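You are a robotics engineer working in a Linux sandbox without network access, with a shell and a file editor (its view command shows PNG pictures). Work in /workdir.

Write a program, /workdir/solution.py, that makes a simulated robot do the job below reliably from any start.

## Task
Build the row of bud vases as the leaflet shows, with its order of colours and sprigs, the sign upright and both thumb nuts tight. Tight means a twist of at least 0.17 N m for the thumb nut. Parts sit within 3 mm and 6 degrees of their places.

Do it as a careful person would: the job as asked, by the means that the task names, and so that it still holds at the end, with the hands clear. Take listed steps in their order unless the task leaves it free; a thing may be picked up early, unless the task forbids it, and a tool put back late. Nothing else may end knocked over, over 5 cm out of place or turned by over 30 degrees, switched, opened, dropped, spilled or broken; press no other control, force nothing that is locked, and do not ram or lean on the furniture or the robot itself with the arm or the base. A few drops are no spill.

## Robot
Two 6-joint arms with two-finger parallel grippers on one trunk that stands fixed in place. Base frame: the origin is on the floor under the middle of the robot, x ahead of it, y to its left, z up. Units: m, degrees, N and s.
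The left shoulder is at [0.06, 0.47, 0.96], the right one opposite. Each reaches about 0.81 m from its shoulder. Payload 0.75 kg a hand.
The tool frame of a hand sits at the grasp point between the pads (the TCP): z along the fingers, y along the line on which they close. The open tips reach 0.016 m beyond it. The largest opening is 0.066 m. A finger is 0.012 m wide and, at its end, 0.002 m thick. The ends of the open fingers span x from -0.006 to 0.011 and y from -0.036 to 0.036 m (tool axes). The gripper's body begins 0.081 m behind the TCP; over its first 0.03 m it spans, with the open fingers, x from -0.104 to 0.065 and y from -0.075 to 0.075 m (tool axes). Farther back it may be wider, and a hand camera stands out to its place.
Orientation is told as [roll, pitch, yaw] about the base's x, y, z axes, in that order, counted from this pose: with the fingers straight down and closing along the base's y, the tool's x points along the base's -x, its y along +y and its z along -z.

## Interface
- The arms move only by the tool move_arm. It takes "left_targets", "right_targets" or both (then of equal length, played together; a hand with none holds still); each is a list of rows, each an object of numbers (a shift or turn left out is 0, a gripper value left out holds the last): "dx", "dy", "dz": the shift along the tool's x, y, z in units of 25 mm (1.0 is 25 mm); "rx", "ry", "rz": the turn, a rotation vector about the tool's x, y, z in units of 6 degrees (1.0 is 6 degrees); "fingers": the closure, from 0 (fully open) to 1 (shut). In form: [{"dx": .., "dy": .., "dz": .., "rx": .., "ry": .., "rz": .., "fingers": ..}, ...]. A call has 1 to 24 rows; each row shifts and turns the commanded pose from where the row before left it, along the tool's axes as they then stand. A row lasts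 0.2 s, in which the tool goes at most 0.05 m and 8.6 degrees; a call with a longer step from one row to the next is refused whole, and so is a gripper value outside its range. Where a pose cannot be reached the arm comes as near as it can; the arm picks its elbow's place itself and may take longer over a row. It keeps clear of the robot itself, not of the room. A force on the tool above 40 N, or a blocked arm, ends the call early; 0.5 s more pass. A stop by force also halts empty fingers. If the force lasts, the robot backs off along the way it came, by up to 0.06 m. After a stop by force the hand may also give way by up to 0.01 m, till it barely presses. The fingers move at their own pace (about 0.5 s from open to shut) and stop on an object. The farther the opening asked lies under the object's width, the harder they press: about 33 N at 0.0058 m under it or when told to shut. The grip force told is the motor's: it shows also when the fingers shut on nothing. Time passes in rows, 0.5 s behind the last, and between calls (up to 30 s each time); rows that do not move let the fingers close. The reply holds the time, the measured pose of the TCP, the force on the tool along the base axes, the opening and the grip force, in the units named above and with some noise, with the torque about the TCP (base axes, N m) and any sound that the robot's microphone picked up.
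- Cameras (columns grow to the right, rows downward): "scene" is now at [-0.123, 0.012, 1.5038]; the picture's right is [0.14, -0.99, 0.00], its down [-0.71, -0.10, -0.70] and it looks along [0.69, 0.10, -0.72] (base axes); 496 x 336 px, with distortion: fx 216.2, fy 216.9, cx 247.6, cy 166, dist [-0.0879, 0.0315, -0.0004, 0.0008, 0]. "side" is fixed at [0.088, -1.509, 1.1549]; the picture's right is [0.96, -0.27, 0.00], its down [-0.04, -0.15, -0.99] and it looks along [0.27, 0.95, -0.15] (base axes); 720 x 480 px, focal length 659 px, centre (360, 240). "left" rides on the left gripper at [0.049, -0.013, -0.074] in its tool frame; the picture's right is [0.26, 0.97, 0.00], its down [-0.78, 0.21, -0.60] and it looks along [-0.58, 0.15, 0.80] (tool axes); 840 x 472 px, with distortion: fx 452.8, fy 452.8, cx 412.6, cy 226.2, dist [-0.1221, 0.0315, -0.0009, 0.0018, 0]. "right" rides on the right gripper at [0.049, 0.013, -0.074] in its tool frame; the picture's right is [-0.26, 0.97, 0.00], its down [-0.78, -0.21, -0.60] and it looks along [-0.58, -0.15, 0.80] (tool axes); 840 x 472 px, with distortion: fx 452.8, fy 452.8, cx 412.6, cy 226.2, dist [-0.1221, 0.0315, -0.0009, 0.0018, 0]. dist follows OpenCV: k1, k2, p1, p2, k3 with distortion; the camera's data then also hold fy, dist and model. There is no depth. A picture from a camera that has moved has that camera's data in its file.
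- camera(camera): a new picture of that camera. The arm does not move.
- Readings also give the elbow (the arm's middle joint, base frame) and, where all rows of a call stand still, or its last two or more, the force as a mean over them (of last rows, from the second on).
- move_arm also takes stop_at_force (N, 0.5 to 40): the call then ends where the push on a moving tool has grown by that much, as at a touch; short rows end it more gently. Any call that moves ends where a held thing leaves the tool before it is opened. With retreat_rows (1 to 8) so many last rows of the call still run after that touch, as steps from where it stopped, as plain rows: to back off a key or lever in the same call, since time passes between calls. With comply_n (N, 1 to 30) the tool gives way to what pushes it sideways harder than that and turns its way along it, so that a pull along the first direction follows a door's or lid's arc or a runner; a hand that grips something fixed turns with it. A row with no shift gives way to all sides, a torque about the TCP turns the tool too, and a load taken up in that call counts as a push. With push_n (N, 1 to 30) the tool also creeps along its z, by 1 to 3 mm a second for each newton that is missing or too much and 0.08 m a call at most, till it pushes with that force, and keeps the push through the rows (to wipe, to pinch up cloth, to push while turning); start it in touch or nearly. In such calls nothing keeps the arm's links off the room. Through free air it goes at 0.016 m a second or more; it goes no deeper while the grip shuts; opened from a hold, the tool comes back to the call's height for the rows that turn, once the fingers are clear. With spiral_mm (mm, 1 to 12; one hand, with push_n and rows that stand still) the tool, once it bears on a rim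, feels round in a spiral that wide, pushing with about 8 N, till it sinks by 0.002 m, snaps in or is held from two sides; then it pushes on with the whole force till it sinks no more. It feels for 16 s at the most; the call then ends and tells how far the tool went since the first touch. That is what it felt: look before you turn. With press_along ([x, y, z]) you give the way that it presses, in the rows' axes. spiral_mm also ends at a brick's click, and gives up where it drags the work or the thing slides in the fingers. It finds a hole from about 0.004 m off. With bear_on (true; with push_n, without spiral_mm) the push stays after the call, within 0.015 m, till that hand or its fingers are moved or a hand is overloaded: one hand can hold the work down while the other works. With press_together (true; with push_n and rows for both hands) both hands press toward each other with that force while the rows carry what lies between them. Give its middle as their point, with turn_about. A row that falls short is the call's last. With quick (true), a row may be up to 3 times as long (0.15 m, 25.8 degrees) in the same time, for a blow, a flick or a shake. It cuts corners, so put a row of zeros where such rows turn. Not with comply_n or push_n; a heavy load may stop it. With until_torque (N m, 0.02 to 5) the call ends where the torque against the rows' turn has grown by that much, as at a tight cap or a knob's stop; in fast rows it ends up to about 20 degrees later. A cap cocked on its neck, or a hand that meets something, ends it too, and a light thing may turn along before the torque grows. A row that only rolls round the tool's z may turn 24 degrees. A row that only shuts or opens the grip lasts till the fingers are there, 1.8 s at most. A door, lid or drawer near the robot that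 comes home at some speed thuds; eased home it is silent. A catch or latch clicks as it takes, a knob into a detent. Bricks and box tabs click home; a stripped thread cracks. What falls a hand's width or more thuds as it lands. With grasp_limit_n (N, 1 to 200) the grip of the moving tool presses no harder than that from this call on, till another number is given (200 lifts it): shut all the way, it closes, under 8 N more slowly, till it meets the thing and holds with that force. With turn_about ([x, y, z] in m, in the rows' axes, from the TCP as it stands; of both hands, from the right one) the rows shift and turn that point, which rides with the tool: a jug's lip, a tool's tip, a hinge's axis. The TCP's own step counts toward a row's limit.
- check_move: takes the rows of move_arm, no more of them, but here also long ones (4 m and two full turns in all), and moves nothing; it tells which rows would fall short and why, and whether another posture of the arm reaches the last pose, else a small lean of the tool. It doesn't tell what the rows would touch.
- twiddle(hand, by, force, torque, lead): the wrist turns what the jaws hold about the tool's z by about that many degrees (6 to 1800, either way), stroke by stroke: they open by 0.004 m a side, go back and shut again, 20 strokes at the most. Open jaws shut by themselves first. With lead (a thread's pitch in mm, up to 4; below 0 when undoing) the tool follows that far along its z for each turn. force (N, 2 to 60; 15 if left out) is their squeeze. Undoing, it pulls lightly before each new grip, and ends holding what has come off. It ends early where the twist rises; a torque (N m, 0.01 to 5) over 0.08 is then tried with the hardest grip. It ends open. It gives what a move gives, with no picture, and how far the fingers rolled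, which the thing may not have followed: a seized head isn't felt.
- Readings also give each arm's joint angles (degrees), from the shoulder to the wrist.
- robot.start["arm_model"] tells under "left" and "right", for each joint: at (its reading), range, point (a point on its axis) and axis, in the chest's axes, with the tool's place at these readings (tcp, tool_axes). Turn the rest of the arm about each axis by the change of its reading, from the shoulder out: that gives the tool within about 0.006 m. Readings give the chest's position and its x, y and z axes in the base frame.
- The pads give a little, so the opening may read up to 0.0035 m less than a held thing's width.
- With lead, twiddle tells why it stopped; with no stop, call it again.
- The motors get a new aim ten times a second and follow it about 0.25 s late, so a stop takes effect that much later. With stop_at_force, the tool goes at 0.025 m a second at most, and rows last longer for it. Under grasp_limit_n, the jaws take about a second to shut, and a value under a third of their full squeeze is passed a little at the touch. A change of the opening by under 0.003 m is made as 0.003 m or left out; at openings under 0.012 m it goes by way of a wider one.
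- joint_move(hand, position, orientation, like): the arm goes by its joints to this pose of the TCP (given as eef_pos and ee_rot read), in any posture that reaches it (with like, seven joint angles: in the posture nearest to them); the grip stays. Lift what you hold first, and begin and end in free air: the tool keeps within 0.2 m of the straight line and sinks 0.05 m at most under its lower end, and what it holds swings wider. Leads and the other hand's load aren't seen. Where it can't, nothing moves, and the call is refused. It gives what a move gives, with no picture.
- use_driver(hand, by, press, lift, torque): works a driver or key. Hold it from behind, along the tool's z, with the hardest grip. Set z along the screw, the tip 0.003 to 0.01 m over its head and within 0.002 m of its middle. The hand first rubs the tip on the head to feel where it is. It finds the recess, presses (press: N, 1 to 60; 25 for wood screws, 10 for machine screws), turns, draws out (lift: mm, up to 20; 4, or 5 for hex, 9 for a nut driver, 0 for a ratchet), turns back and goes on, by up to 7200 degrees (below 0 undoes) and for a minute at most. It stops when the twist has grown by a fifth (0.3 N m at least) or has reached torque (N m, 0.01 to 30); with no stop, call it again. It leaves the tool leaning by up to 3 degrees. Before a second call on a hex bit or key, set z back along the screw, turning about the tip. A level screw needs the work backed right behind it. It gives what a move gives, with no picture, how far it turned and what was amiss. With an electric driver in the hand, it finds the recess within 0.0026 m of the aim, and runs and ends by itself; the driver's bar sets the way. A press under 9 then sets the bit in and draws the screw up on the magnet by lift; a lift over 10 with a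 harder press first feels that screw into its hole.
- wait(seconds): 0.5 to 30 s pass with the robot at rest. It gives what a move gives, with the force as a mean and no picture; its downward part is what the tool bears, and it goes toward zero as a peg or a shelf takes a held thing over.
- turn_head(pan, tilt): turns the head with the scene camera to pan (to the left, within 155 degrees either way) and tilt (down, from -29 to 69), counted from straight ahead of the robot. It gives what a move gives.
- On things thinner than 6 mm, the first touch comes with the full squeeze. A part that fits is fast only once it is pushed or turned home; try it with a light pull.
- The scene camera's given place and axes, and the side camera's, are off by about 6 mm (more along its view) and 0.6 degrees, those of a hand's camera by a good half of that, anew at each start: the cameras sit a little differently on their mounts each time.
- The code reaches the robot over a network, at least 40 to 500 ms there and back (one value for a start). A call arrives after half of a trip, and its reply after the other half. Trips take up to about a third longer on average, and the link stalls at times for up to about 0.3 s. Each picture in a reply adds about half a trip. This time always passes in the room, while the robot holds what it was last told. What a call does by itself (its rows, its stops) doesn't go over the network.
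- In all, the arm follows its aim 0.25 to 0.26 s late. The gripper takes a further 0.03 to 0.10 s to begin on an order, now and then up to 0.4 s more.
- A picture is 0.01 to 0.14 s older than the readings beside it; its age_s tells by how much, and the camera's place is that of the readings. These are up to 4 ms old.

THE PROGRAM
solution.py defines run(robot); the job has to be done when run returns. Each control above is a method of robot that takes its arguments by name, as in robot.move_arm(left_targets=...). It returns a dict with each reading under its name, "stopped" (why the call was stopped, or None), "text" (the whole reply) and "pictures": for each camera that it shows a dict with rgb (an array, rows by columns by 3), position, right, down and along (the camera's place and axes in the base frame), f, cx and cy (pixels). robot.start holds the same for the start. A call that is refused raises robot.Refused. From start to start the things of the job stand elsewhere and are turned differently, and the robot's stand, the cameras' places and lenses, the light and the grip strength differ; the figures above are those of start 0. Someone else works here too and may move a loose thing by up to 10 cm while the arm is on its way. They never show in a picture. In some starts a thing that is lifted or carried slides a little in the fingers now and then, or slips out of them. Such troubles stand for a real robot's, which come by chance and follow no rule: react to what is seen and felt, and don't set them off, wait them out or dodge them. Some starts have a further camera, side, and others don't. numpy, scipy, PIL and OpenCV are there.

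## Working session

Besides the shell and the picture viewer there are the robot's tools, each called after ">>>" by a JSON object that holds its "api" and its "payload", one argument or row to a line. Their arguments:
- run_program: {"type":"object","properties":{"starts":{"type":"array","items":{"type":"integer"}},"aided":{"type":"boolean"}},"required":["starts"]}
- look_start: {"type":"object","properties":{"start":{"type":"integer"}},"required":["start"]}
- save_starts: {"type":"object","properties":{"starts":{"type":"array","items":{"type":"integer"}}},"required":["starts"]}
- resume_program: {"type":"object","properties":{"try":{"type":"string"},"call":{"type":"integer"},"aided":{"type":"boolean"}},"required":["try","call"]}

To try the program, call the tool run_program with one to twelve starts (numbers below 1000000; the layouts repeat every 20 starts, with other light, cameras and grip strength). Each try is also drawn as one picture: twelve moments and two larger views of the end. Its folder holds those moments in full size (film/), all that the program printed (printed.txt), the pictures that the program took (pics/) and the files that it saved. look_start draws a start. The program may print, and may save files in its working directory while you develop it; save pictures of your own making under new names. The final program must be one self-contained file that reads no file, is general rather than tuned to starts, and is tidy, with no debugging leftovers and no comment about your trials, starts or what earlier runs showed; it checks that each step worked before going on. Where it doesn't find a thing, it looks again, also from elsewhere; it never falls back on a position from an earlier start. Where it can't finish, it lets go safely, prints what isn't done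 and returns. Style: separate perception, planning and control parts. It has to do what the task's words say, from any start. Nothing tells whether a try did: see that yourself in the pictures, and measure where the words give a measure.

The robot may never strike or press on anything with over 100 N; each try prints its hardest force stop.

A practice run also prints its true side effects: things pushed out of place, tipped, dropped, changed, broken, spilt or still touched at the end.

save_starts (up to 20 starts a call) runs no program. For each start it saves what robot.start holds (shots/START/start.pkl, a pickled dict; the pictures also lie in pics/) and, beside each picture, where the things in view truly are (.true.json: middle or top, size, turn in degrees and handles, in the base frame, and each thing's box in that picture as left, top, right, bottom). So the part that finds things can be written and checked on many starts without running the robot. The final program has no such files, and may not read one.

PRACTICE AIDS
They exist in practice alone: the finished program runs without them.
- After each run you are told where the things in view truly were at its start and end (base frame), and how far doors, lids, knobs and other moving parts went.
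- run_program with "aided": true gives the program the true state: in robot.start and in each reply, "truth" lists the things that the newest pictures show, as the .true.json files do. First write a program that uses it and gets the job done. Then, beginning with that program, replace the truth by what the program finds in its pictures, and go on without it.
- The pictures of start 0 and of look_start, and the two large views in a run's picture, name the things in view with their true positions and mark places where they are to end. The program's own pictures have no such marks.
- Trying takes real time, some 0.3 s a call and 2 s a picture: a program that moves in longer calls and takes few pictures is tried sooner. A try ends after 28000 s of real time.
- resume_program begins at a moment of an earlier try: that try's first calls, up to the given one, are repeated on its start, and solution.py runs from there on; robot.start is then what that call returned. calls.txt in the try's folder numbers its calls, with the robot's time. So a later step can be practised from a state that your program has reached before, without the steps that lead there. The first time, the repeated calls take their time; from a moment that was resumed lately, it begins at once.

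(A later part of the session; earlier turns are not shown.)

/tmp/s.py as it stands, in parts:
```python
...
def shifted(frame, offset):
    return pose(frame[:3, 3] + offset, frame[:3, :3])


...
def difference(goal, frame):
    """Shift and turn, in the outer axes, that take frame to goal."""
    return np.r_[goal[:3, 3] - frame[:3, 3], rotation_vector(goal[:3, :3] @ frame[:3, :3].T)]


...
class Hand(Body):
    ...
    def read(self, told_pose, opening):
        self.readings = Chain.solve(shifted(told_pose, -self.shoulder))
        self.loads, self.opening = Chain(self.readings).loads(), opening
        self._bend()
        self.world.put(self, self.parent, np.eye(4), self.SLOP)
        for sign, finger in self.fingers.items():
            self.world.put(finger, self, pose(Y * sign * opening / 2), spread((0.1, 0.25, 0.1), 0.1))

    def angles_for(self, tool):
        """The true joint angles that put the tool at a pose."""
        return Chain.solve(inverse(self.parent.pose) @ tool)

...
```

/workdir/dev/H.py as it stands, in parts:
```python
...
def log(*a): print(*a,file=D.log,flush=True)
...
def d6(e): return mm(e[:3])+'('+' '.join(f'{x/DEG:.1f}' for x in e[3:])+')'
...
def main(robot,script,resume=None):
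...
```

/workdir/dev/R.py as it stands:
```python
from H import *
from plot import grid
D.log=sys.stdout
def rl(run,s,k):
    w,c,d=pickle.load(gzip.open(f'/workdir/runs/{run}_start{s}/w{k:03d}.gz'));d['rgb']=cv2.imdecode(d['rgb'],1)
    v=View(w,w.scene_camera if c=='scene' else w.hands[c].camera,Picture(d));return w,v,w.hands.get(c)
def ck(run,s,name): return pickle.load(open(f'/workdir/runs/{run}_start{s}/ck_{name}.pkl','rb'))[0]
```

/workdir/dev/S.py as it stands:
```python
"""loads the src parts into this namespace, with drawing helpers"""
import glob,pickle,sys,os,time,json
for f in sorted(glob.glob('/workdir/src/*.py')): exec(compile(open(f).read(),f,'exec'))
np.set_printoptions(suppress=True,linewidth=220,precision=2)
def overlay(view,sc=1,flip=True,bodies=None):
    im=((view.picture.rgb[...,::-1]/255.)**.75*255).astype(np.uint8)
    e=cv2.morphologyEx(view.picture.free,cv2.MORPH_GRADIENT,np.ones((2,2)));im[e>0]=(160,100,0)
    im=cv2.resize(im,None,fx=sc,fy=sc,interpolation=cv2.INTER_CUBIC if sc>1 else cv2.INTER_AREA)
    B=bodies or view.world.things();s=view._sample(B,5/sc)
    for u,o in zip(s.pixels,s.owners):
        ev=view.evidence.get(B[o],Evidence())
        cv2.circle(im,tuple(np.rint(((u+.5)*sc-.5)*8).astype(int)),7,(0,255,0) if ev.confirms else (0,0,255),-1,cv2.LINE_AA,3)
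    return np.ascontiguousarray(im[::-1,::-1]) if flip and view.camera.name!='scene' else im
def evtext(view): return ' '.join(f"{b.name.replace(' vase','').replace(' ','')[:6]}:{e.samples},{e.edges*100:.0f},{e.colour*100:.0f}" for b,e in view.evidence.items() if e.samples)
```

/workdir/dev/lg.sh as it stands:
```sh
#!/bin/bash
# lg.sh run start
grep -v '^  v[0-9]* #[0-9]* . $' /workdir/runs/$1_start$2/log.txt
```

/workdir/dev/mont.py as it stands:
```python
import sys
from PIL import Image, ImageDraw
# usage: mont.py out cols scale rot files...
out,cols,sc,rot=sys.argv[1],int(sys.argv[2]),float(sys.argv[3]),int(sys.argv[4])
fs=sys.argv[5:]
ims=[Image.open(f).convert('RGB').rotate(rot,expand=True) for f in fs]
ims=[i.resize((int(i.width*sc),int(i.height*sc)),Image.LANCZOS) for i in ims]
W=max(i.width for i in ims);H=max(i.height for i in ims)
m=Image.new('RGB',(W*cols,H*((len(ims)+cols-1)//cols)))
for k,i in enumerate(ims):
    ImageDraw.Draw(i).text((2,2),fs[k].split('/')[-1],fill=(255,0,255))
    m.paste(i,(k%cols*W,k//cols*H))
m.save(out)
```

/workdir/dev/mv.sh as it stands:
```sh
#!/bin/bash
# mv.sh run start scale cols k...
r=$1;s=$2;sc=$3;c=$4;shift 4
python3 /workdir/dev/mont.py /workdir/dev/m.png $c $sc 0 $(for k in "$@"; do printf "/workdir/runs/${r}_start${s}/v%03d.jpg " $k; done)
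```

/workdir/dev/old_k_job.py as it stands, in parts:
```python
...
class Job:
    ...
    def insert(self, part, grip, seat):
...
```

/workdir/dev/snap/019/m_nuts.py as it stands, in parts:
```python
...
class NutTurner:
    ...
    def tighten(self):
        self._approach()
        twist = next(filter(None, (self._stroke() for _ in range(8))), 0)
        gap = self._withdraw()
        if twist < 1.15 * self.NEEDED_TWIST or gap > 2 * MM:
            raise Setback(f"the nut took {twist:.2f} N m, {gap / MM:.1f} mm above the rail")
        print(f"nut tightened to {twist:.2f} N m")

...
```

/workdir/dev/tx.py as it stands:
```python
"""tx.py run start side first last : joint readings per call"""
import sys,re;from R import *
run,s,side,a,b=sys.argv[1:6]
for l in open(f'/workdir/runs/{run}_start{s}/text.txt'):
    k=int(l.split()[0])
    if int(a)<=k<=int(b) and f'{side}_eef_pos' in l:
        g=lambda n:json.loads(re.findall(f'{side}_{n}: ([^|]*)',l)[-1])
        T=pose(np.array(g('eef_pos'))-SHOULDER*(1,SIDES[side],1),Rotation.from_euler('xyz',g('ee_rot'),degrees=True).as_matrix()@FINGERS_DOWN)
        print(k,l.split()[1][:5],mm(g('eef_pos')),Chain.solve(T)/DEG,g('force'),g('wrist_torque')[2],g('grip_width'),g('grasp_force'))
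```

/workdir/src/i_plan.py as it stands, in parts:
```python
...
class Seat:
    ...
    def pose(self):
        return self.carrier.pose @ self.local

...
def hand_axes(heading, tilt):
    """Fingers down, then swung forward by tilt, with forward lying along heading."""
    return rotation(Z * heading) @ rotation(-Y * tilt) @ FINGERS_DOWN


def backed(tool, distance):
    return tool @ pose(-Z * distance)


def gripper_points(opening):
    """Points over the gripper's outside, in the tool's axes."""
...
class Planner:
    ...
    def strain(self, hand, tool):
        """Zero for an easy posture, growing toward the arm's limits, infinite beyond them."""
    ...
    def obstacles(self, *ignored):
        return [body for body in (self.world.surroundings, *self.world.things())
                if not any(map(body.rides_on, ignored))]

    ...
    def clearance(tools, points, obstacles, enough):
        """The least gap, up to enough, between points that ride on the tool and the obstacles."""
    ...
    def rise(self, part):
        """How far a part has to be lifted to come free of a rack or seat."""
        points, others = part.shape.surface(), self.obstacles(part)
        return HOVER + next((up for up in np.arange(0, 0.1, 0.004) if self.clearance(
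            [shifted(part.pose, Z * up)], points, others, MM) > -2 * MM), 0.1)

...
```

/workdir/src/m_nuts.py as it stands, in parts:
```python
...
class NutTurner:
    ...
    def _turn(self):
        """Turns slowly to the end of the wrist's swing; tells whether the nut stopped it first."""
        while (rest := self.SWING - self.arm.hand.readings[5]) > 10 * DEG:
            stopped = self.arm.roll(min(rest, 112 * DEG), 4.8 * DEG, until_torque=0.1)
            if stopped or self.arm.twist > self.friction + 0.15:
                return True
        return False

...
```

```bash
cd /workdir; dev/lg.sh 021 3 | grep -v "turn False" | cut -c1-160
```

```text
nut right tilt 0 (418.3 -252.8 747.8)
   hold 0.0225 (-0.3 -0.4 -0.1)(0.2 -0.1 -0.3) nut:88,84,45 tray:18,83,98
   hold 0.0225 (-0.4 -0.4 -0.1)(0.3 0.0 -0.3) nut:86,83,43 tray:20,87,50
   hold 0.0225 (-0.4 -0.4 -0.1)(0.3 -0.0 -0.3) nut:86,85,69 tray:50,87,90
   at (3.0 0.2)
   hold 0.0225 (-0.4 -0.5 -0.0)(0.3 0.0 -0.3) nut:86,85,66 tray:46,88,50
   in (0.6 1.2)
   released (-0.4 1.2 -0.4)(0.0 -0.2 -0.0) Evidence(samples=99, edges=0.8433625499383988, colour=0.972771441331822)
nut left tilt 0 (331.4 -1.4 741.3)
   hold 0.0231 (0.7 -0.5 0.3)(0.0 -0.3 -0.1) nut:93,76,65 post:0,0,50
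   hold 0.0231 (0.6 -0.5 0.5)(0.0 -0.4 -0.2) nut:93,74,65 post:0,0,50
   hold 0.0231 (0.5 -0.5 0.6)(-0.1 -0.4 -0.2) nut:93,78,57 post:17,46,50
   at (4.4 0.5)
   hold 0.0231 (0.5 -0.5 0.7)(-0.1 -0.4 -0.2) nut:97,76,60 post:13,38,50
   in (0.9 0.8)
   on stud (0.8 0.9)
   friction -0.09008989452537398
   stroke (6.3 0.5) (1.6 0.5 19.8) 0.0225 nut:137,80,65
   friction -0.08994770063766407
   stroke (5.5 0.5) (0.3 -0.2 20.1) 0.0225 nut:141,76,64
   friction -0.0600241226496172
   stroke (4.7 0.5) (1.2 0.2 20.3) 0.0231 nut:141,81,62
   gap (3.7 0.7)
== s3 call 495 t 1110.8
nut right tilt 0 (418.2 -322.3 748.0)
   hold 0.0225 (-1.1 -0.3 -0.2)(0.0 -0.2 0.5) nut:87,85,42 post:0,0,50
   hold 0.0225 (-1.2 -0.4 -0.1)(0.1 -0.1 0.5) nut:88,83,38 post:0,0,50
   hold 0.0225 (-1.1 -0.3 -0.1)(0.2 -0.2 0.5) nut:88,78,41 post:11,72,50
   hold 0.0225 (-1.1 -0.3 -0.1)(0.2 -0.2 0.5) nut:2,43,50 post:34,77,34
   at (2.7 1.9)
   hold 0.0225 (-1.1 -0.2 -0.1)(0.3 0.2 0.5) nut:88,78,42 post:17,79,57
   in (0.3 1.2)
   on stud (0.3 0.9)
   friction -0.10000365680906821
   stroke (6.1 0.4) (0.7 -0.1 18.8) 0.0231 nut:132,79,53
   friction -0.1098697223080094
   stroke (5.2 0.5) (1.1 -0.4 19.6) 0.0228 nut:135,82,57
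   friction -0.08994698516113066
   stroke (4.6 0.6) (0.3 -0.4 20.4) 0.0225 nut:134,77,59
   gap (3.6 0.6)
== s2 call 561 t 1305.3
   friction -0.05028170621194023
   stroke (3.5 0.6) (1.3 0.1 19.2) 0.0231 nut:136,79,53
   friction -0.07006697882004176
   stroke (2.8 0.7) (1.7 0.5 20.9) 0.0228 nut:132,81,67
   friction -0.09001764618149205
   stroke (1.8 0.7) (0.9 -0.4 20.1) 0.0225 nut:131,78,63
   friction -0.0601533681800026
   stroke (1.1 0.7) (3.3 -0.1 16.5) 0.0228 nut:132,78,61
#601 move_arm stopped in row 12 (right hand): the torque grew by the amount asked; the commanded pose is now the measured one {}
      turn True -0.3410433440711369 -116 0.0216
      twists [ 0.   -0.21  0.01  0.07  0.32] 0.0216
   gap (0.8 0.7)
== s1 call 611 t 1454.2
   friction -0.09958914708282864
   stroke (3.6 0.6) (0.3 0.5 20.2) 0.0225 nut:144,79,61
   friction -0.09004016703440415
   stroke (2.9 0.5) (0.6 0.8 19.6) 0.0225 nut:139,73,63
   friction -0.14976401063296066
   stroke (2.1 0.5) (0.9 -0.1 19.9) 0.0231 nut:139,76,63
   friction -0.059585528467594115
   stroke (1.8 0.5) (0.3 0.4 19.1) 0.0228 nut:141,76,62
#657 move_arm stopped in row 6 (left hand): the torque grew by the amount asked; the commanded pose is now the measured one {}
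      turn True -0.15965496706111285 -142 0.0225
      twists [ 0.   -0.05  0.07  0.23  0.31] 0.0225
   gap (1.7 0.6)
== s0 call 667 t 1613.6
end call 670 t 1624.8
```

```bash
cd /workdir; df -h . | tail -1; du -sh runs/021_start3; sed -i 's/or gap > 2 \* MM/or gap > 2.8 * MM/' src/m_nuts.py; sed -i 's/            log("      turn", stopped.*//' src/m_nuts.py; python3 - <<'E'
import re
f='/workdir/src/m_nuts.py';s=open(f).read().replace('until_torque=0.1)\n\n','until_torque=0.1)\n');open(f,'w').write(s)
E
cat > dev/full.py <<'E'
import sys; sys.path.insert(0,'/workdir/dev')
from H import *
def run(robot): main(robot,lambda j:j.run())
E
cp dev/full.py solution.py
cat > dev/build.py <<'E'
"""concatenates src into one file without the dev lines"""
import glob,re,sys
t='\n\n\n'.join(open(f).read().strip('\n') for f in sorted(glob.glob('/workdir/src/*.py')))+'\n'
t=re.sub(r'^ *(log|checkpoint)\(.*\n','',t,flags=re.M)
compile(t,'s','exec');open(sys.argv[1] if len(sys.argv)>1 else '/workdir/solution.py','w').write(t);print(t.count('\n'),'lines')
E
cat > dev/br.sh <<'E'
#!/bin/bash
# br.sh run : brief of all starts
for d in /workdir/runs/$1_start*; do echo "--- $d"; grep -E '^(#|SETB|LOST|REFU|agree|exam|Trace|end|[A-Za-z]*Error)|twists|opening' $d/log.txt | grep -v "torque grew" | cut -c1-${2:-170}; done
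E
chmod +x dev/br.sh; python3 dev/build.py /tmp/s.py; python3 -c "import solution"
```

```text
/dev/vda        252G  2.3G   79G   3% /
54M	runs/021_start3
1983 lines
```

>>> {"api": "run_program", "payload": {
  "starts": [4,5,6,7,8,9]
}}

```text
start 4: the program ran to its end; ended at 1945 s after 884 calls; force stops 0; side effects: none; picture: runs/022_start4/film.png
truly, at the start (base frame, m): vase stand base middle [0.457, 0.022, 0.761], turned -90.0 degrees; square post middle [0.492, -0.243, 0.799], turned -90.0 degrees; square post middle [0.492, -0.323, 0.799], turned -90.0 degrees; red bud vase middle [0.582, 0.277, 0.796], turned -90.0 degrees; money plant sprig middle [0.656, -0.235, 0.835], turned -90.0 degrees; orange bud vase middle [0.497, 0.277, 0.796], turned -40.0 degrees; yellow silk flower middle [0.58, -0.231, 0.824], turned -90.0 degrees; white bud vase middle [0.582, 0.342, 0.796], turned 10.0 degrees; money plant sprig middle [0.656, -0.295, 0.835], turned -90.0 degrees; green bud vase middle [0.497, 0.407, 0.796], turned 60.0 degrees; yellow silk flower middle [0.58, -0.291, 0.824], turned -90.0 degrees; blue bud vase middle [0.582, 0.407, 0.796], turned 110.0 degrees; money plant sprig middle [0.656, -0.355, 0.835], turned -90.0 degrees; purple bud vase middle [0.497, 0.342, 0.796], turned 160.0 degrees; yellow silk flower middle [0.58, -0.351, 0.824], turned -90.0 degrees; neck rail middle [0.587, 0.022, 0.768], turned -90.0 degrees
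truly, at the end (base frame, m): vase stand base middle [0.456, 0.022, 0.761], turned -90.0 degrees; square post middle [0.468, 0.199, 0.805], turned 88.0 degrees; square post middle [0.468, -0.156, 0.805], turned -92.0 degrees; red bud vase middle [0.468, 0.156, 0.811], turned -133.0 degrees; money plant sprig middle [0.466, -0.065, 0.856], turned -162.0 degrees; orange bud vase middle [0.468, 0.102, 0.811], turned -81.0 degrees; yellow silk flower middle [0.47, -0.115, 0.845], turned -94.0 degrees; white bud vase middle [0.468, 0.049, 0.811], turned -37.0 degrees; money plant sprig middle [0.466, 0.046, 0.856], turned -99.0 degrees; green bud vase middle [0.468, -0.005, 0.811], turned 52.0 degrees; yellow silk flower middle [0.47, -0.006, 0.845], turned -166.0 degrees; blue bud vase middle [0.468, -0.06, 0.811], turned 96.0 degrees; money plant sprig middle [0.466, 0.148, 0.856], turned -131.0 degrees; purple bud vase middle [0.468, -0.114, 0.811], turned -172.0 degrees; yellow silk flower middle [0.469, 0.1, 0.845], turned -175.0 degrees; neck rail middle [0.469, 0.021, 0.843], turned -90.0 degrees
lay the rail: there is no way to grip the rail
nut tightened to 0.28 N m
nut tightened to 0.26 N m

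start 5: the program ran to its end; ended at 2195 s after 1003 calls; force stops 0; side effects: none; picture: runs/022_start5/film.png
truly, at the start (base frame, m): vase stand base middle [0.457, 0.022, 0.761], turned -90.0 degrees; square post middle [0.492, -0.243, 0.799], turned -90.0 degrees; square post middle [0.492, -0.323, 0.799], turned -90.0 degrees; red bud vase middle [0.582, 0.277, 0.796], turned -90.0 degrees; money plant sprig middle [0.656, -0.235, 0.835], turned -90.0 degrees; orange bud vase middle [0.497, 0.277, 0.796], turned -40.0 degrees; yellow silk flower middle [0.58, -0.231, 0.824], turned -90.0 degrees; white bud vase middle [0.582, 0.342, 0.796], turned 10.0 degrees; money plant sprig middle [0.656, -0.295, 0.835], turned -90.0 degrees; green bud vase middle [0.497, 0.407, 0.796], turned 60.0 degrees; yellow silk flower middle [0.58, -0.291, 0.824], turned -90.0 degrees; blue bud vase middle [0.582, 0.407, 0.796], turned 110.0 degrees; money plant sprig middle [0.656, -0.355, 0.835], turned -90.0 degrees; purple bud vase middle [0.497, 0.342, 0.796], turned 160.0 degrees; yellow silk flower middle [0.58, -0.351, 0.824], turned -90.0 degrees; neck rail middle [0.587, 0.022, 0.768], turned -90.0 degrees
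truly, at the end (base frame, m): vase stand base middle [0.455, 0.02, 0.761], turned -90.0 degrees; square post middle [0.466, 0.197, 0.805], turned 89.0 degrees; square post middle [0.468, -0.157, 0.805], turned -92.0 degrees; red bud vase middle [0.467, 0.154, 0.811], turned -118.0 degrees; money plant sprig middle [0.466, -0.063, 0.856], turned -162.0 degrees; orange bud vase middle [0.468, 0.101, 0.811], turned -61.0 degrees; yellow silk flower middle [0.469, -0.117, 0.845], turned -140.0 degrees; white bud vase middle [0.468, 0.047, 0.811], turned -47.0 degrees; money plant sprig middle [0.469, 0.045, 0.856], turned -102.0 degrees; green bud vase middle [0.467, -0.008, 0.811], turned -30.0 degrees; yellow silk flower middle [0.47, -0.007, 0.845], turned -166.0 degrees; blue bud vase middle [0.467, -0.06, 0.811], turned 3.0 degrees; money plant sprig middle [0.466, 0.147, 0.856], turned -124.0 degrees; purple bud vase middle [0.467, -0.115, 0.811], turned 41.0 degrees; yellow silk flower middle [0.47, 0.1, 0.845], turned -169.0 degrees; neck rail middle [0.467, 0.02, 0.843], turned -90.0 degrees
set the sign: the fingers did not close on the sign
set the sign: the sign did not enter its place
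lay the rail: there is no way to grip the rail
nut tightened to 0.29 N m
nut tightened to 0.25 N m

start 6: the program ran to its end; ended at 2268 s after 940 calls; force stops 0; side effects: none; picture: runs/022_start6/film.png
truly, at the start (base frame, m): vase stand base middle [0.457, 0.022, 0.761], turned -90.0 degrees; square post middle [0.492, -0.243, 0.799], turned -90.0 degrees; square post middle [0.492, -0.323, 0.799], turned -90.0 degrees; red bud vase middle [0.582, 0.277, 0.796], turned -90.0 degrees; money plant sprig middle [0.656, -0.235, 0.835], turned -90.0 degrees; orange bud vase middle [0.497, 0.277, 0.796], turned -40.0 degrees; yellow silk flower middle [0.58, -0.231, 0.824], turned -90.0 degrees; white bud vase middle [0.582, 0.342, 0.796], turned 10.0 degrees; money plant sprig middle [0.656, -0.295, 0.835], turned -90.0 degrees; green bud vase middle [0.497, 0.407, 0.796], turned 60.0 degrees; yellow silk flower middle [0.58, -0.291, 0.824], turned -90.0 degrees; blue bud vase middle [0.582, 0.407, 0.796], turned 110.0 degrees; money plant sprig middle [0.656, -0.355, 0.835], turned -90.0 degrees; purple bud vase middle [0.497, 0.342, 0.796], turned 160.0 degrees; yellow silk flower middle [0.58, -0.351, 0.824], turned -90.0 degrees; neck rail middle [0.587, 0.022, 0.768], turned -90.0 degrees
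truly, at the end (base frame, m): vase stand base middle [0.457, 0.021, 0.761], turned -90.0 degrees; square post middle [0.469, 0.198, 0.805], turned 88.0 degrees; square post middle [0.469, -0.156, 0.805], turned -92.0 degrees; red bud vase middle [0.469, 0.155, 0.811], turned -132.0 degrees; money plant sprig middle [0.473, -0.065, 0.856], turned -97.0 degrees; orange bud vase middle [0.469, 0.102, 0.811], turned -64.0 degrees; yellow silk flower middle [0.471, -0.113, 0.845], turned -83.0 degrees; white bud vase middle [0.47, 0.047, 0.811], turned -35.0 degrees; money plant sprig middle [0.467, 0.04, 0.856], turned -144.0 degrees; green bud vase middle [0.469, -0.007, 0.811], turned 50.0 degrees; yellow silk flower middle [0.471, -0.007, 0.845], turned 176.0 degrees; blue bud vase middle [0.469, -0.061, 0.811], turned 3.0 degrees; money plant sprig middle [0.466, 0.147, 0.856], turned -131.0 degrees; purple bud vase middle [0.469, -0.114, 0.811], turned 41.0 degrees; yellow silk flower middle [0.468, 0.105, 0.845], turned -167.0 degrees; neck rail middle [0.47, 0.02, 0.843], turned -90.0 degrees
lay the rail: there is no way to grip the rail
nut tightened to 0.35 N m
nut tightened to 0.32 N m

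start 7: the program ran to its end; ended at 1908 s after 842 calls; force stops 0; side effects: none; picture: runs/022_start7/film.png
truly, at the start (base frame, m): vase stand base middle [0.457, 0.022, 0.761], turned -90.0 degrees; square post middle [0.492, -0.243, 0.799], turned -90.0 degrees; square post middle [0.492, -0.323, 0.799], turned -90.0 degrees; red bud vase middle [0.582, 0.277, 0.796], turned -90.0 degrees; money plant sprig middle [0.656, -0.235, 0.835], turned -90.0 degrees; orange bud vase middle [0.497, 0.277, 0.796], turned -40.0 degrees; yellow silk flower middle [0.58, -0.231, 0.824], turned -90.0 degrees; white bud vase middle [0.582, 0.342, 0.796], turned 10.0 degrees; money plant sprig middle [0.656, -0.295, 0.835], turned -90.0 degrees; green bud vase middle [0.497, 0.407, 0.796], turned 60.0 degrees; yellow silk flower middle [0.58, -0.291, 0.824], turned -90.0 degrees; blue bud vase middle [0.582, 0.407, 0.796], turned 110.0 degrees; money plant sprig middle [0.656, -0.355, 0.835], turned -90.0 degrees; purple bud vase middle [0.497, 0.342, 0.796], turned 160.0 degrees; yellow silk flower middle [0.58, -0.351, 0.824], turned -90.0 degrees; neck rail middle [0.587, 0.022, 0.768], turned -90.0 degrees
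truly, at the end (base frame, m): vase stand base middle [0.456, 0.023, 0.761], turned -90.0 degrees; square post middle [0.468, 0.2, 0.805], turned 89.0 degrees; square post middle [0.468, -0.154, 0.805], turned -92.0 degrees; red bud vase middle [0.469, 0.157, 0.811], turned -115.0 degrees; money plant sprig middle [0.466, -0.064, 0.856], turned -165.0 degrees; orange bud vase middle [0.468, 0.104, 0.811], turned -72.0 degrees; yellow silk flower middle [0.466, -0.111, 0.845], turned -80.0 degrees; white bud vase middle [0.468, 0.05, 0.811], turned -45.0 degrees; money plant sprig middle [0.47, 0.046, 0.856], turned -126.0 degrees; green bud vase middle [0.468, -0.004, 0.811], turned 46.0 degrees; yellow silk flower middle [0.47, -0.005, 0.845], turned -166.0 degrees; blue bud vase middle [0.469, -0.059, 0.811], turned 80.0 degrees; money plant sprig middle [0.465, 0.15, 0.856], turned -132.0 degrees; purple bud vase middle [0.468, -0.113, 0.811], turned -170.0 degrees; yellow silk flower middle [0.47, 0.103, 0.845], turned -163.0 degrees; neck rail middle [0.469, 0.022, 0.843], turned -90.0 degrees
lay the rail: there is no way to grip the rail
nut tightened to 0.27 N m
nut tightened to 0.20 N m
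put a flower sprig in the green vase: the fingers did not close on the flower sprig

start 8: the program ran to its end; ended at 1801 s after 835 calls; force stops 0; side effects: none; picture: runs/022_start8/film.png
truly, at the start (base frame, m): vase stand base middle [0.457, 0.022, 0.761], turned -90.0 degrees; square post middle [0.492, -0.243, 0.799], turned -90.0 degrees; square post middle [0.492, -0.323, 0.799], turned -90.0 degrees; red bud vase middle [0.582, 0.277, 0.796], turned -90.0 degrees; money plant sprig middle [0.656, -0.235, 0.835], turned -90.0 degrees; orange bud vase middle [0.497, 0.277, 0.796], turned -40.0 degrees; yellow silk flower middle [0.58, -0.23, 0.824], turned -90.0 degrees; white bud vase middle [0.582, 0.342, 0.796], turned 10.0 degrees; money plant sprig middle [0.656, -0.295, 0.835], turned -90.0 degrees; green bud vase middle [0.497, 0.407, 0.796], turned 60.0 degrees; yellow silk flower middle [0.58, -0.29, 0.824], turned -90.0 degrees; blue bud vase middle [0.582, 0.407, 0.796], turned 110.0 degrees; money plant sprig middle [0.656, -0.355, 0.835], turned -90.0 degrees; purple bud vase middle [0.497, 0.342, 0.796], turned 160.0 degrees; yellow silk flower middle [0.58, -0.35, 0.824], turned -90.0 degrees; neck rail middle [0.587, 0.022, 0.768], turned -90.0 degrees
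truly, at the end (base frame, m): vase stand base middle [0.457, 0.021, 0.761], turned -90.0 degrees; square post middle [0.469, 0.198, 0.805], turned 87.0 degrees; square post middle [0.468, -0.156, 0.805], turned -93.0 degrees; red bud vase middle [0.47, 0.156, 0.811], turned -133.0 degrees; money plant sprig middle [0.464, -0.065, 0.856], turned -158.0 degrees; orange bud vase middle [0.469, 0.103, 0.811], turned -58.0 degrees; yellow silk flower middle [0.47, -0.113, 0.845], turned -84.0 degrees; white bud vase middle [0.469, 0.048, 0.811], turned -36.0 degrees; money plant sprig middle [0.472, 0.041, 0.856], turned -100.0 degrees; green bud vase middle [0.469, -0.006, 0.811], turned 46.0 degrees; yellow silk flower middle [0.471, -0.008, 0.845], turned -165.0 degrees; blue bud vase middle [0.469, -0.06, 0.811], turned 19.0 degrees; money plant sprig middle [0.468, 0.148, 0.856], turned -133.0 degrees; purple bud vase middle [0.467, -0.114, 0.811], turned -172.0 degrees; yellow silk flower middle [0.472, 0.103, 0.845], turned -165.0 degrees; neck rail middle [0.469, 0.022, 0.843], turned -90.0 degrees
nut tightened to 0.25 N m
nut tightened to 0.21 N m

start 9: the program ran to its end; ended at 774 s after 342 calls; force stops 0; side effects: vr sign is still touched; picture: runs/022_start9/film.png
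truly, at the start (base frame, m): vase stand base middle [0.457, 0.022, 0.761], turned -90.0 degrees; square post middle [0.492, -0.243, 0.799], turned -90.0 degrees; square post middle [0.492, -0.323, 0.799], turned -90.0 degrees; red bud vase middle [0.582, 0.277, 0.796], turned -90.0 degrees; money plant sprig middle [0.656, -0.235, 0.835], turned -90.0 degrees; orange bud vase middle [0.497, 0.277, 0.796], turned -40.0 degrees; yellow silk flower middle [0.58, -0.231, 0.824], turned -90.0 degrees; white bud vase middle [0.582, 0.342, 0.796], turned 10.0 degrees; money plant sprig middle [0.656, -0.295, 0.835], turned -90.0 degrees; green bud vase middle [0.497, 0.407, 0.796], turned 60.0 degrees; yellow silk flower middle [0.58, -0.291, 0.824], turned -90.0 degrees; blue bud vase middle [0.582, 0.407, 0.796], turned 110.0 degrees; money plant sprig middle [0.656, -0.355, 0.835], turned -90.0 degrees; purple bud vase middle [0.497, 0.342, 0.796], turned 160.0 degrees; yellow silk flower middle [0.58, -0.351, 0.824], turned -90.0 degrees; neck rail middle [0.587, 0.022, 0.768], turned -90.0 degrees
truly, at the end (base frame, m): vase stand base middle [0.441, 0.022, 0.761], turned -88.0 degrees; square post middle [0.447, 0.2, 0.805], turned 92.0 degrees; square post middle [0.459, -0.154, 0.805], turned -88.0 degrees; red bud vase middle [0.449, 0.158, 0.811], turned -133.0 degrees; money plant sprig middle [0.649, -0.227, 0.835], turned -88.0 degrees; orange bud vase middle [0.451, 0.104, 0.811], turned -55.0 degrees; yellow silk flower middle [0.572, -0.226, 0.824], turned -88.0 degrees; white bud vase middle [0.453, 0.05, 0.811], turned -48.0 degrees; money plant sprig middle [0.651, -0.287, 0.835], turned -88.0 degrees; green bud vase middle [0.454, -0.004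, 0.811], turned -30.0 degrees; yellow silk flower middle [0.574, -0.286, 0.824], turned -88.0 degrees; blue bud vase middle [0.456, -0.058, 0.811], turned 7.0 degrees; money plant sprig middle [0.653, -0.347, 0.835], turned -88.0 degrees; purple bud vase middle [0.459, -0.113, 0.811], turned 51.0 degrees; yellow silk flower middle [0.576, -0.346, 0.824], turned -88.0 degrees; neck rail middle [0.571, 0.027, 0.768], turned -88.0 degrees
set the purple vase: the left arm was stopped: stopped in row 5 (left hand): the held thing left the tool; the commanded pose is now the measured one
set the sign: the fingers did not close on the sign
set the sign: there is no way to grip the sign
set the sign: there is no way to grip the sign
set the sign: there is no way to grip the sign
set the sign: there is no way to grip the sign
NOT DONE: set the sign; lay the rail; start the left nut; start the right nut; tighten the right nut; tighten the left nut; put a money plant sprig in the red vase; put a money plant sprig in the white vase; put a money plant sprig in the blue vase; put a flower sprig in the orange vase; put a flower sprig in the green vase; put a flower sprig in the purple vase
```

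```bash
cd /workdir; dev/br.sh 022
```

```text
--- /workdir/runs/022_start4
agreements [0.76 0.74 0.64 0.69 0.68]
agreements [0.74 0.77 0.63 0.71 0.72]
SETBACK lay the rail there is no way to grip the rail 351
examined rail (586.8 20.5 761.7)(0.0 -0.1 0.0) [Evidence(samples=536, edges=0.7596337915775124, colour=0.8781418942778522), Evidence(samples=607, edges=0.7765903504937749
      twists [ 0.   -0.03  0.13  0.22  0.28] 0.0221
      twists [ 0.   -0.1   0.15  0.26] 0.0221
end call 884 t 1944.9
--- /workdir/runs/022_start5
agreements [0.81 0.75 0.66 0.73 0.72]
agreements [0.73 0.77 0.64 0.71 0.75]
   opening 0.0
SETBACK set the sign the fingers did not close on the sign 299
examined sign (403.9 345.2 752.6)(-0.2 5.5 0.9) [Evidence(samples=124, edges=0.532903926834529, colour=0.9362442536187274), Evidence(samples=116, edges=0.623917130491422,
SETBACK set the sign the sign did not enter its place 428
SETBACK lay the rail there is no way to grip the rail 449
examined rail (586.6 27.0 760.0)(-0.6 -1.4 0.3) [Evidence(samples=442, edges=0.7446072504359647, colour=0.8851846334128018), Evidence(samples=541, edges=0.712785936449599
      twists [0.   0.07 0.09 0.29] 0.0221
      twists [ 0.   -0.09  0.12  0.25  0.13  0.13  0.1   0.15  0.12  0.1 ] 0.0231
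end call 1003 t 2194.7
--- /workdir/runs/022_start6
agreements [0.8  0.75 0.68 0.73 0.71]
agreements [0.73 0.76 0.62 0.7  0.71]
SETBACK lay the rail there is no way to grip the rail 406
examined rail (585.6 21.7 761.8)(0.0 -0.3 0.0) [Evidence(samples=447, edges=0.779620361981651, colour=0.8622513356657706), Evidence(samples=535, edges=0.8038520344153622,
      twists [ 0.   -0.17  0.16  0.24  0.35] 0.0223
      twists [ 0.   -0.07  0.08  0.11  0.12  0.15  0.08  0.12  0.07  0.06] 0.0232
      twists [0.   0.02 0.18 0.25 0.32] 0.0223
end call 940 t 2268.3
--- /workdir/runs/022_start7
agreements [0.8  0.75 0.67 0.71 0.73]
agreements [0.77 0.76 0.64 0.74 0.73]
SETBACK lay the rail there is no way to grip the rail 300
examined rail (586.5 22.4 761.3)(0.9 -0.8 1.0) [Evidence(samples=435, edges=0.6337613832432484, colour=0.8814205492516426), Evidence(samples=542, edges=0.8016489016718783
      twists [ 0.   -0.16  0.01  0.15  0.27] 0.022
      twists [ 0.   -0.09  0.09  0.2   0.13  0.15  0.11  0.12  0.08  0.15] 0.0226
   opening 0.002
SETBACK put a flower sprig in the green vase the fingers did not close on the flower sprig 755
examined flower sprig (580.9 -294.7 748.8)(-3.6 -1.4 0.1) [Evidence(samples=94, edges=0.8725562592482791, colour=0.9443198278345711), Evidence(samples=99, edges=0.8310920
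end call 842 t 1908.3
--- /workdir/runs/022_start8
agreements [0.84 0.8  0.78 0.85 0.83]
agreements [0.76 0.76 0.72 0.82 0.79]
      twists [0.   0.08 0.12 0.22 0.24 0.24 0.23 0.22 0.22 0.25] 0.0216
      twists [ 0.   -0.19  0.12  0.18  0.1   0.18  0.19  0.14  0.21  0.13] 0.0221
end call 835 t 1800.7
--- /workdir/runs/022_start9
agreements [0.81 0.75 0.75 0.84 0.79]
agreements [0.78 0.8  0.77 0.85 0.83]
#251 move_arm stopped in row 5 (left hand): the held thing left the tool; the commanded pose is now the measured one {}
SETBACK set the purple vase the left arm was stopped: stopped in row 5 (left hand): the held thing left the tool; the commanded pose is now the measured one 251
examined purple vase (498.4 342.9 749.7)(-0.1 0.5 0.3) [Evidence(samples=140, edges=0.8546627420287395, colour=0.9379143564352471), Evidence(samples=141, edges=0.85675308
   opening 0.0
SETBACK set the sign the fingers did not close on the sign 303
examined sign (348.1 125.5 743.3)(-0.8 -14.7 1.8) [Evidence(samples=101, edges=0.6238008252688786, colour=0.5856433881438896), Evidence(samples=146, edges=0.3356864996973
examined sign (369.3 356.3 756.6)(-2.3 91.0 -0.3) [Evidence(samples=178, edges=0.6621349119456683, colour=0.8617144248080553), Evidence(samples=158, edges=0.5718129143259
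SETBACK set the sign there is no way to grip the sign 319
examined sign (366.7 357.3 760.5)(-2.3 92.8 -1.0) [Evidence(samples=176, edges=0.7063216360098294, colour=0.853727667664665), Evidence(samples=175, edges=0.48104324078310
SETBACK set the sign there is no way to grip the sign 326
examined sign (367.6 356.3 759.1)(-2.7 92.3 -2.1) [Evidence(samples=175, edges=0.7214104940011837, colour=0.8404817461121269), Evidence(samples=174, edges=0.5009555657965
SETBACK set the sign there is no way to grip the sign 333
examined sign (367.7 356.2 758.9)(-2.6 92.2 -2.9) [Evidence(samples=177, edges=0.7102508126377136, colour=0.8557402435624569), Evidence(samples=175, edges=0.5132384727353
SETBACK set the sign there is no way to grip the sign 340
end call 342 t 774.4
```

```bash
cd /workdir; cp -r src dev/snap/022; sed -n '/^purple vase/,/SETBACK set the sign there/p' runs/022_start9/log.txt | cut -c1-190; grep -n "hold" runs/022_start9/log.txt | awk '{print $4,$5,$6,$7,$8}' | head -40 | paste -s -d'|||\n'
```

```text
purple vase left tilt 45 (497.9 343.9 749.9)
  v68 #241 l 
  v69 #243 l sign:52,6,50
  v70 #248 l sign:43,1,50
   hold 0.0175 (0.7 -0.1 0.1)(0.3 -0.0 0.2) vase:101,81,69 base:0,0,50
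  v71 #250 l purpl:101,21,57
   hold 0.017 (11.6 0.1 12.1)(0.0 -0.0 0.5) vase:96,81,74 base:0,0,50
#251 move_arm stopped in row 5 (left hand): the held thing left the tool; the commanded pose is now the measured one {}
SETBACK set the purple vase the left arm was stopped: stopped in row 5 (left hand): the held thing left the tool; the commanded pose is now the measured one 251
== x251 call 251 t 520.7
  v72 #256 l 
  v73 #258 l 
  v74 #261 l 
examined purple vase (498.4 342.9 749.7)(-0.1 0.5 0.3) [Evidence(samples=140, edges=0.8546627420287395, colour=0.9379143564352471), Evidence(samples=141, edges=0.8567530812754987, colour=0.9
purple vase left tilt 45 (498.4 342.9 749.7)
  v75 #264 l 
  v76 #266 l sign:51,2,50
  v77 #269 l sign:46,5,50
   hold 0.0169 (1.0 -0.0 0.4)(0.3 -0.3 -0.0) vase:100,83,70 base:0,0,50
  v78 #271 l 
   hold 0.0169 (1.0 -0.0 0.4)(0.4 -0.3 -0.1) vase:100,80,72 base:0,0,50
  v79 #275 l 
   hold 0.0169 (1.0 0.0 0.4)(0.4 -0.3 -0.3) vase:100,78,70 base:0,0,50
  v80 #278 r 
   hold 0.0169 (1.0 0.1 0.3)(0.2 0.1 0.0) vase:99,76,74 base:306,70,57
   at (10.6 0.5)
   at (4.1 1.5)
  v81 #283 l 
   hold 0.0169 (1.0 -0.0 0.3)(0.4 -0.0 -0.2) vase:100,82,78 base:0,0,50
   in (0.3 0.6)
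  v82 #286 l 
   released (0.5 -0.4 0.3)(-0.0 0.2 -0.0) Evidence(samples=85, edges=0.8206498668540736, colour=0.8688212524544394)
== s12 call 286 t 602.4
sign left tilt 0 (415.8 344.7 749.7)
  v83 #291 l 
  v84 #295 l 
   opening 0.0
SETBACK set the sign the fingers did not close on the sign 303
== x303 call 303 t 642.2
  v85 #306 l base:64,18,50 rail:132,35,61 post:62,9,51
  v86 #308 l tray:112,20,94 base:428,19,46 post:35,18,56 nut:26,20,81 red:26,0,50 white:28,31,72
  v87 #311 l tray:123,25,62 base:367,34,36 rail:109,13,24 post:66,3,67 red:68,29,61 orang:66,14,78 white:66,1,57 green:68,20,65 blue:26,7,21 sign:146,34,70
examined sign (348.1 125.5 743.3)(-0.8 -14.7 1.8) [Evidence(samples=101, edges=0.6238008252688786, colour=0.5856433881438896), Evidence(samples=146, edges=0.3356864996973964, colour=0.698992
  v88 #313 l tray:173,25,67 base:124,13,54 red:34,13,84
  v89 #316 l base:167,30,42 rail:144,28,51 post:72,17,68
  v90 #319 l tray:169,18,75 base:58,26,50
examined sign (369.3 356.3 756.6)(-2.3 91.0 -0.3) [Evidence(samples=178, edges=0.6621349119456683, colour=0.8617144248080553), Evidence(samples=158, edges=0.5718129143259163, colour=0.761637
SETBACK set the sign there is no way to grip the sign 319
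(-0.1 -0.2 1.5)(-0.1 1.0 -0.2)|(-0.1 -0.2 1.6)(-0.3 1.1 -0.3)|(-0.2 -0.4 1.7)(-0.4 1.5 -0.5)|(-0.3 -0.4 1.8)(-0.6 1.7 -0.6)
(0.3 0.1 0.0)(1.3 0.6 -0.3)|(0.2 0.1 0.3)(1.6 1.0 0.3)|(0.2 0.1 0.6)(1.8 1.2 0.4)|(0.1 0.0 0.6)(1.5 1.5 0.6)
(0.2 -0.1 0.7)(-0.6 1.0 0.5)|(0.9 -0.3 4.1)(-0.6 2.0 -0.2)|(0.7 -0.4 4.4)(-0.7 2.2 -0.2)|(0.7 -0.4 4.4)(-0.6 2.5 -0.5)
(1.2 0.1 -0.6)(0.3 -0.1 -0.5)|(1.3 0.1 -0.8)(0.3 -0.2 -0.5)|(1.4 0.1 -0.9)(0.3 -0.3 -0.5)|(1.5 0.1 -0.8)(0.4 -0.3 -0.6)
(-1.0 0.1 -0.8)(-0.4 0.1 0.4)|(-0.8 0.0 -1.1)(-0.4 -0.1 0.4)|(-0.6 -0.0 -1.1)(-0.4 -0.2 0.4)|(-0.5 -0.0 -1.3)(-0.6 1.4 0.5)
(-1.5 0.7 -1.3)(0.1 0.2 -1.0)|(-1.5 0.7 -1.4)(0.2 0.1 -1.1)|(-1.4 0.6 -1.5)(0.2 0.1 -1.1)|(-1.4 0.3 -1.5)(0.1 0.0 -1.0)
(0.4 0.0 0.3)(-0.3 -0.4 0.1)|(0.4 0.0 0.2)(-0.3 -0.5 0.1)|(0.5 0.0 0.2)(-0.2 -0.5 -0.0)|(0.5 0.0 0.3)(-0.1 -0.5 -0.1)
(1.1 0.0 0.1)(-0.4 -0.6 1.1)|(1.0 0.0 0.1)(-0.4 -0.7 1.2)|(1.3 -0.1 -0.4)(-0.3 -1.4 1.1)|(1.4 -0.1 -0.5)(-0.3 -1.6 1.1)
(0.7 -0.1 0.1)(0.3 -0.0 0.2)|(11.6 0.1 12.1)(0.0 -0.0 0.5)|(1.0 -0.0 0.4)(0.3 -0.3 -0.0)|(1.0 -0.0 0.4)(0.4 -0.3 -0.1)
(1.0 0.0 0.4)(0.4 -0.3 -0.3)|(1.0 0.1 0.3)(0.2 0.1 0.0)|(1.0 -0.0 0.3)(0.4 -0.0 -0.2)
```

View /workdir/runs/022_start9/film.png

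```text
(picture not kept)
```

```bash
cd /workdir; dev/mv.sh 022 9 0.75 2 69 83 84 85; cd dev; python3 tx.py 022 9 left 289 305
```

```text
289 move_ (454.5 294.5 918.2) [-20.19  19.39  91.58  -8.72  70.72  66.51] [7.4, -4.3, -1.5] 0.11 0.0399 0.0
290 move_ (432.1 337.9 835.1) [-15.89  24.78 101.18  -8.16  62.56  74.98] [0.9, -0.3, 3.7] -0.02 0.0399 0.1
292 move_ (432.9 337.8 835.6) [-15.89  24.79 101.03  -8.12  62.61  74.94] [-1.4, 1.1, -1.5] 0.01 0.0116 0.0
293 move_ (423.3 339.4 800.5) [-16.18  27.51 104.75  -8.37  56.17  75.43] [2.0, 1.1, 2.4] 0.03 0.0116 0.0
294 move_ (425.7 339.2 794.0) [-16.26  28.19 105.03  -8.22  54.33  75.29] [1.2, 1.9, 18.4] -0.3 0.0121 1.3
296 move_ (426.5 338.9 794.0) [-16.31  28.14 105.07  -8.15  54.03  75.1 ] [2.0, 2.2, 18.7] -0.09 0.012 1.7
297 move_ (428.0 338.9 793.7) [-16.22  28.14 105.11  -8.26  53.56  75.19] [1.1, 0.3, 20.0] -0.12 0.0118 0.6
298 move_ (428.3 338.9 793.7) [-16.16  28.16 105.08  -8.39  53.54  75.24] [5.4, 0.2, 21.0] -0.21 0.0118 0.9
299 move_ (427.4 338.8 793.9) [-16.15  28.17 105.05  -8.5   53.84  75.2 ] [2.6, 2.1, 20.2] -0.26 0.0117 0.4
300 move_ (427.7 338.7 793.8) [-16.17  28.18 105.05  -8.47  53.73  75.17] [3.1, 1.4, 21.6] -0.23 0.0117 0.8
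301 move_ (427.3 338.6 793.8) [-16.22  28.19 105.03  -8.39  53.85  75.05] [0.6, 0.3, 22.4] -0.05 0.0117 0.2
302 move_ (426.5 338.9 792.2) [-16.21  28.45 105.    -8.39  53.94  75.08] [0.2, -0.4, 3.4] -0.03 0.0 0.2
303 move_ (424.2 339.0 789.4) [-16.26  28.78 105.17  -8.47  53.96  75.22] [-3.1, 0.1, 2.4] 0.0 0.012 0.0
304 move_ (366.2 338.7 957.2) [-19.63   1.04 109.13  -6.22  73.98  31.27] [9.1, -1.5, 0.4] -0.1 0.066 0.0
305 move_ (317.5 346.5 952.9) [-22.47  -9.92 122.19  -4.87  67.65  -3.93] [7.8, -1.7, 1.7] -0.08 0.066 0.1
```

View /workdir/dev/m.png

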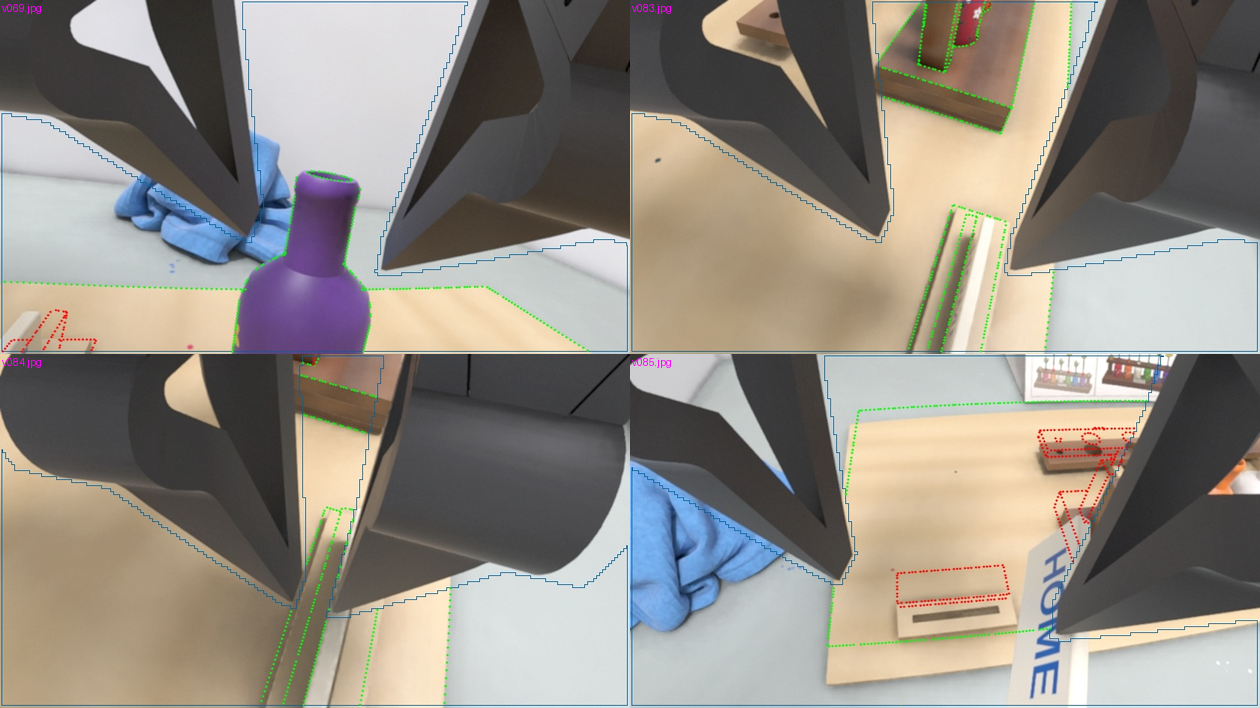

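```bash
cd /workdir; sed -n '/^sign left/,/^rail/p' runs/022_start5/log.txt | grep -v "  at \|wiggle" | cut -c1-120 | head -48; for s in 4 6 7 8; do sed -n '/^sign left/,/^==/p' runs/022_start$s/log.txt | grep "in (\|released\|second" | cut -c1-60 | paste -s; done
```

```text
sign left tilt 0 (408.7 347.1 748.0)
  v78 #287 l 
  v79 #291 l 
   opening 0.0
SETBACK set the sign the fingers did not close on the sign 299
== x299 call 299 t 590.2
  v80 #302 l rail:116,36,88
  v81 #304 l rail:156,40,77
  v82 #307 l 
examined sign (403.9 345.2 752.6)(-0.2 5.5 0.9) [Evidence(samples=124, edges=0.532903926834529, colour=0.936244253618727
sign left tilt 0 (403.9 345.2 752.6)
  v83 #310 l 
  v84 #314 l 
  v85 #318 l 
   hold 0.0048 (0.5 -0.9 -1.0)(-0.3 0.1 -0.6) sign:48,87,55 base:0,0,50
  v86 #320 l 
   hold 0.0048 (0.5 -0.9 -0.9)(-1.7 0.2 -0.4) sign:79,89,56 base:0,0,50
  v87 #323 l 
   hold 0.0048 (0.5 -1.0 -1.0)(-1.7 0.2 -0.3) sign:49,85,58 base:103,82,53
  v88 #333 l rail:33,34,50
   hold 0.0046 (0.5 -0.9 -1.1)(-1.7 0.3 -0.3) sign:47,83,75 base:94,80,46
   in (4.8 1.5)
  v89 #335 l 
   hold 0.0046 (0.5 -0.9 -1.1)(-1.7 0.4 -0.3) sign:47,84,76 base:102,81,46
  v90 #349 l rail:35,34,50
   hold 0.0046 (0.5 -0.8 -1.2)(-1.7 0.4 -0.3) sign:46,82,74 base:92,81,45
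   in (4.4 1.5)
  v91 #351 l 
   hold 0.0046 (0.5 -0.8 -1.3)(-1.7 0.5 -0.2) sign:46,84,74 base:102,83,50
  v92 #360 l rail:29,38,50
   hold 0.0046 (0.5 -0.8 -1.4)(-1.7 0.6 -0.2) sign:46,82,72 base:95,79,46
   in (4.6 0.7)
  v93 #362 l 
   hold 0.0046 (0.5 -0.8 -1.5)(-1.8 0.7 -0.2) sign:46,84,75 base:100,79,54
  v94 #372 l 
   hold 0.0046 (0.4 -0.8 -1.6)(-1.8 0.7 -0.2) sign:46,82,74 base:92,75,44
   in (4.6 1.1)
  v95 #374 l 
   hold 0.0046 (0.4 -0.8 -1.7)(-1.8 0.8 -0.2) sign:45,84,74 base:100,83,48
  v96 #388 l 
   hold 0.0046 (0.4 -0.7 -1.8)(-1.8 0.9 -0.2) sign:45,83,73 base:95,79,54
   in (4.1 1.1)
  v97 #390 l 
   hold 0.0046 (0.4 -0.7 -2.0)(-1.8 1.0 -0.1) sign:45,86,74 base:100,80,49
  v98 #404 l 
   hold 0.0046 (0.4 -0.6 -2.1)(-1.8 1.1 -0.1) sign:46,83,73 base:93,79,55
   in (3.6 1.2)
  v99 #406 l 
   in (7.3 1.7)	   in (10.3 5.4)	   in (5.0 2.0)	   in (-2.4 1.3)	   released (0.1 0.5 -0.2)(-0.0 5.4 -0.3) Evidence(samples=1
   in (4.2 0.8)	   in (2.6 0.7)	   in (-0.7 0.4)	   released (-0.0 -0.0 -0.0)(0.0 5.0 -0.3) Evidence(samples=
   in (10.0 0.9)	   in (0.4 0.5)	   released (0.0 0.4 -0.1)(-0.0 5.3 -0.2) Evidence(samples=1
   in (0.7 0.3)	   released (0.2 -0.0 -0.0)(0.0 5.0 0.2) Evidence(samples=54
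```

```bash
cd /workdir/dev; cat > t12.py <<'E'
from R import *
j=ck('022',4,'s11');w=j.world;P=j.scout.planner;seat=j.steps[0][1].args[1];L=w.hands['left']
print(P.rise(w.rail),d6(difference(w.rail.local,np.eye(4))));pts=gripper_points(.054)
for hand in w.hands.values():
 for sy in (0,54,-54):
  for tilt in (20,30,35,40,45,50):
    for hd in (90,270):
        T=pose(np.array((0,sy,8))*MM,hand_axes(hd*DEG,tilt*DEG))@pose(-PAD);a=w.rail.pose@T;b=seat.pose@T
        s=[P.strain(hand,x) for x in (a,shifted(a,Z*.016),backed(a,.05),b,shifted(b,Z*.036))]
        if s[0]<99: print(hand.side,sy,tilt,hd,np.round(s,1),[round(P.clearance([x],pts,P.obstacles(w.rail),.02)*1e3,1) for x in (a,b)],(hand.angles_for(a)/DEG).round())
E
python3 t12.py; n=$(grep -n "twists" ../runs/022_start7/log.txt | sed -n 2p | cut -d: -f1); sed -n "$((n-4)),$((n+3))p" ../runs/022_start7/log.txt | cut -c1-130
```

```text
0.016 (57.4 -4.9 -0.1)(0.0 0.0 -0.5)
   friction -0.12000244993796647
  v137 #574 l 
   stroke (1.3 0.2) (0.1 0.1 20.1) 0.0228 nut:139,78,69
#579 move_arm stopped in row 4 (left hand): the torque grew by the amount asked; the commanded pose is now the measured one {}
      twists [ 0.   -0.09  0.09  0.2   0.13  0.15  0.11  0.12  0.08  0.15] 0.0226
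  v138 #592 l 
  v139 #594 l 
   gap (1.0 0.2)
```

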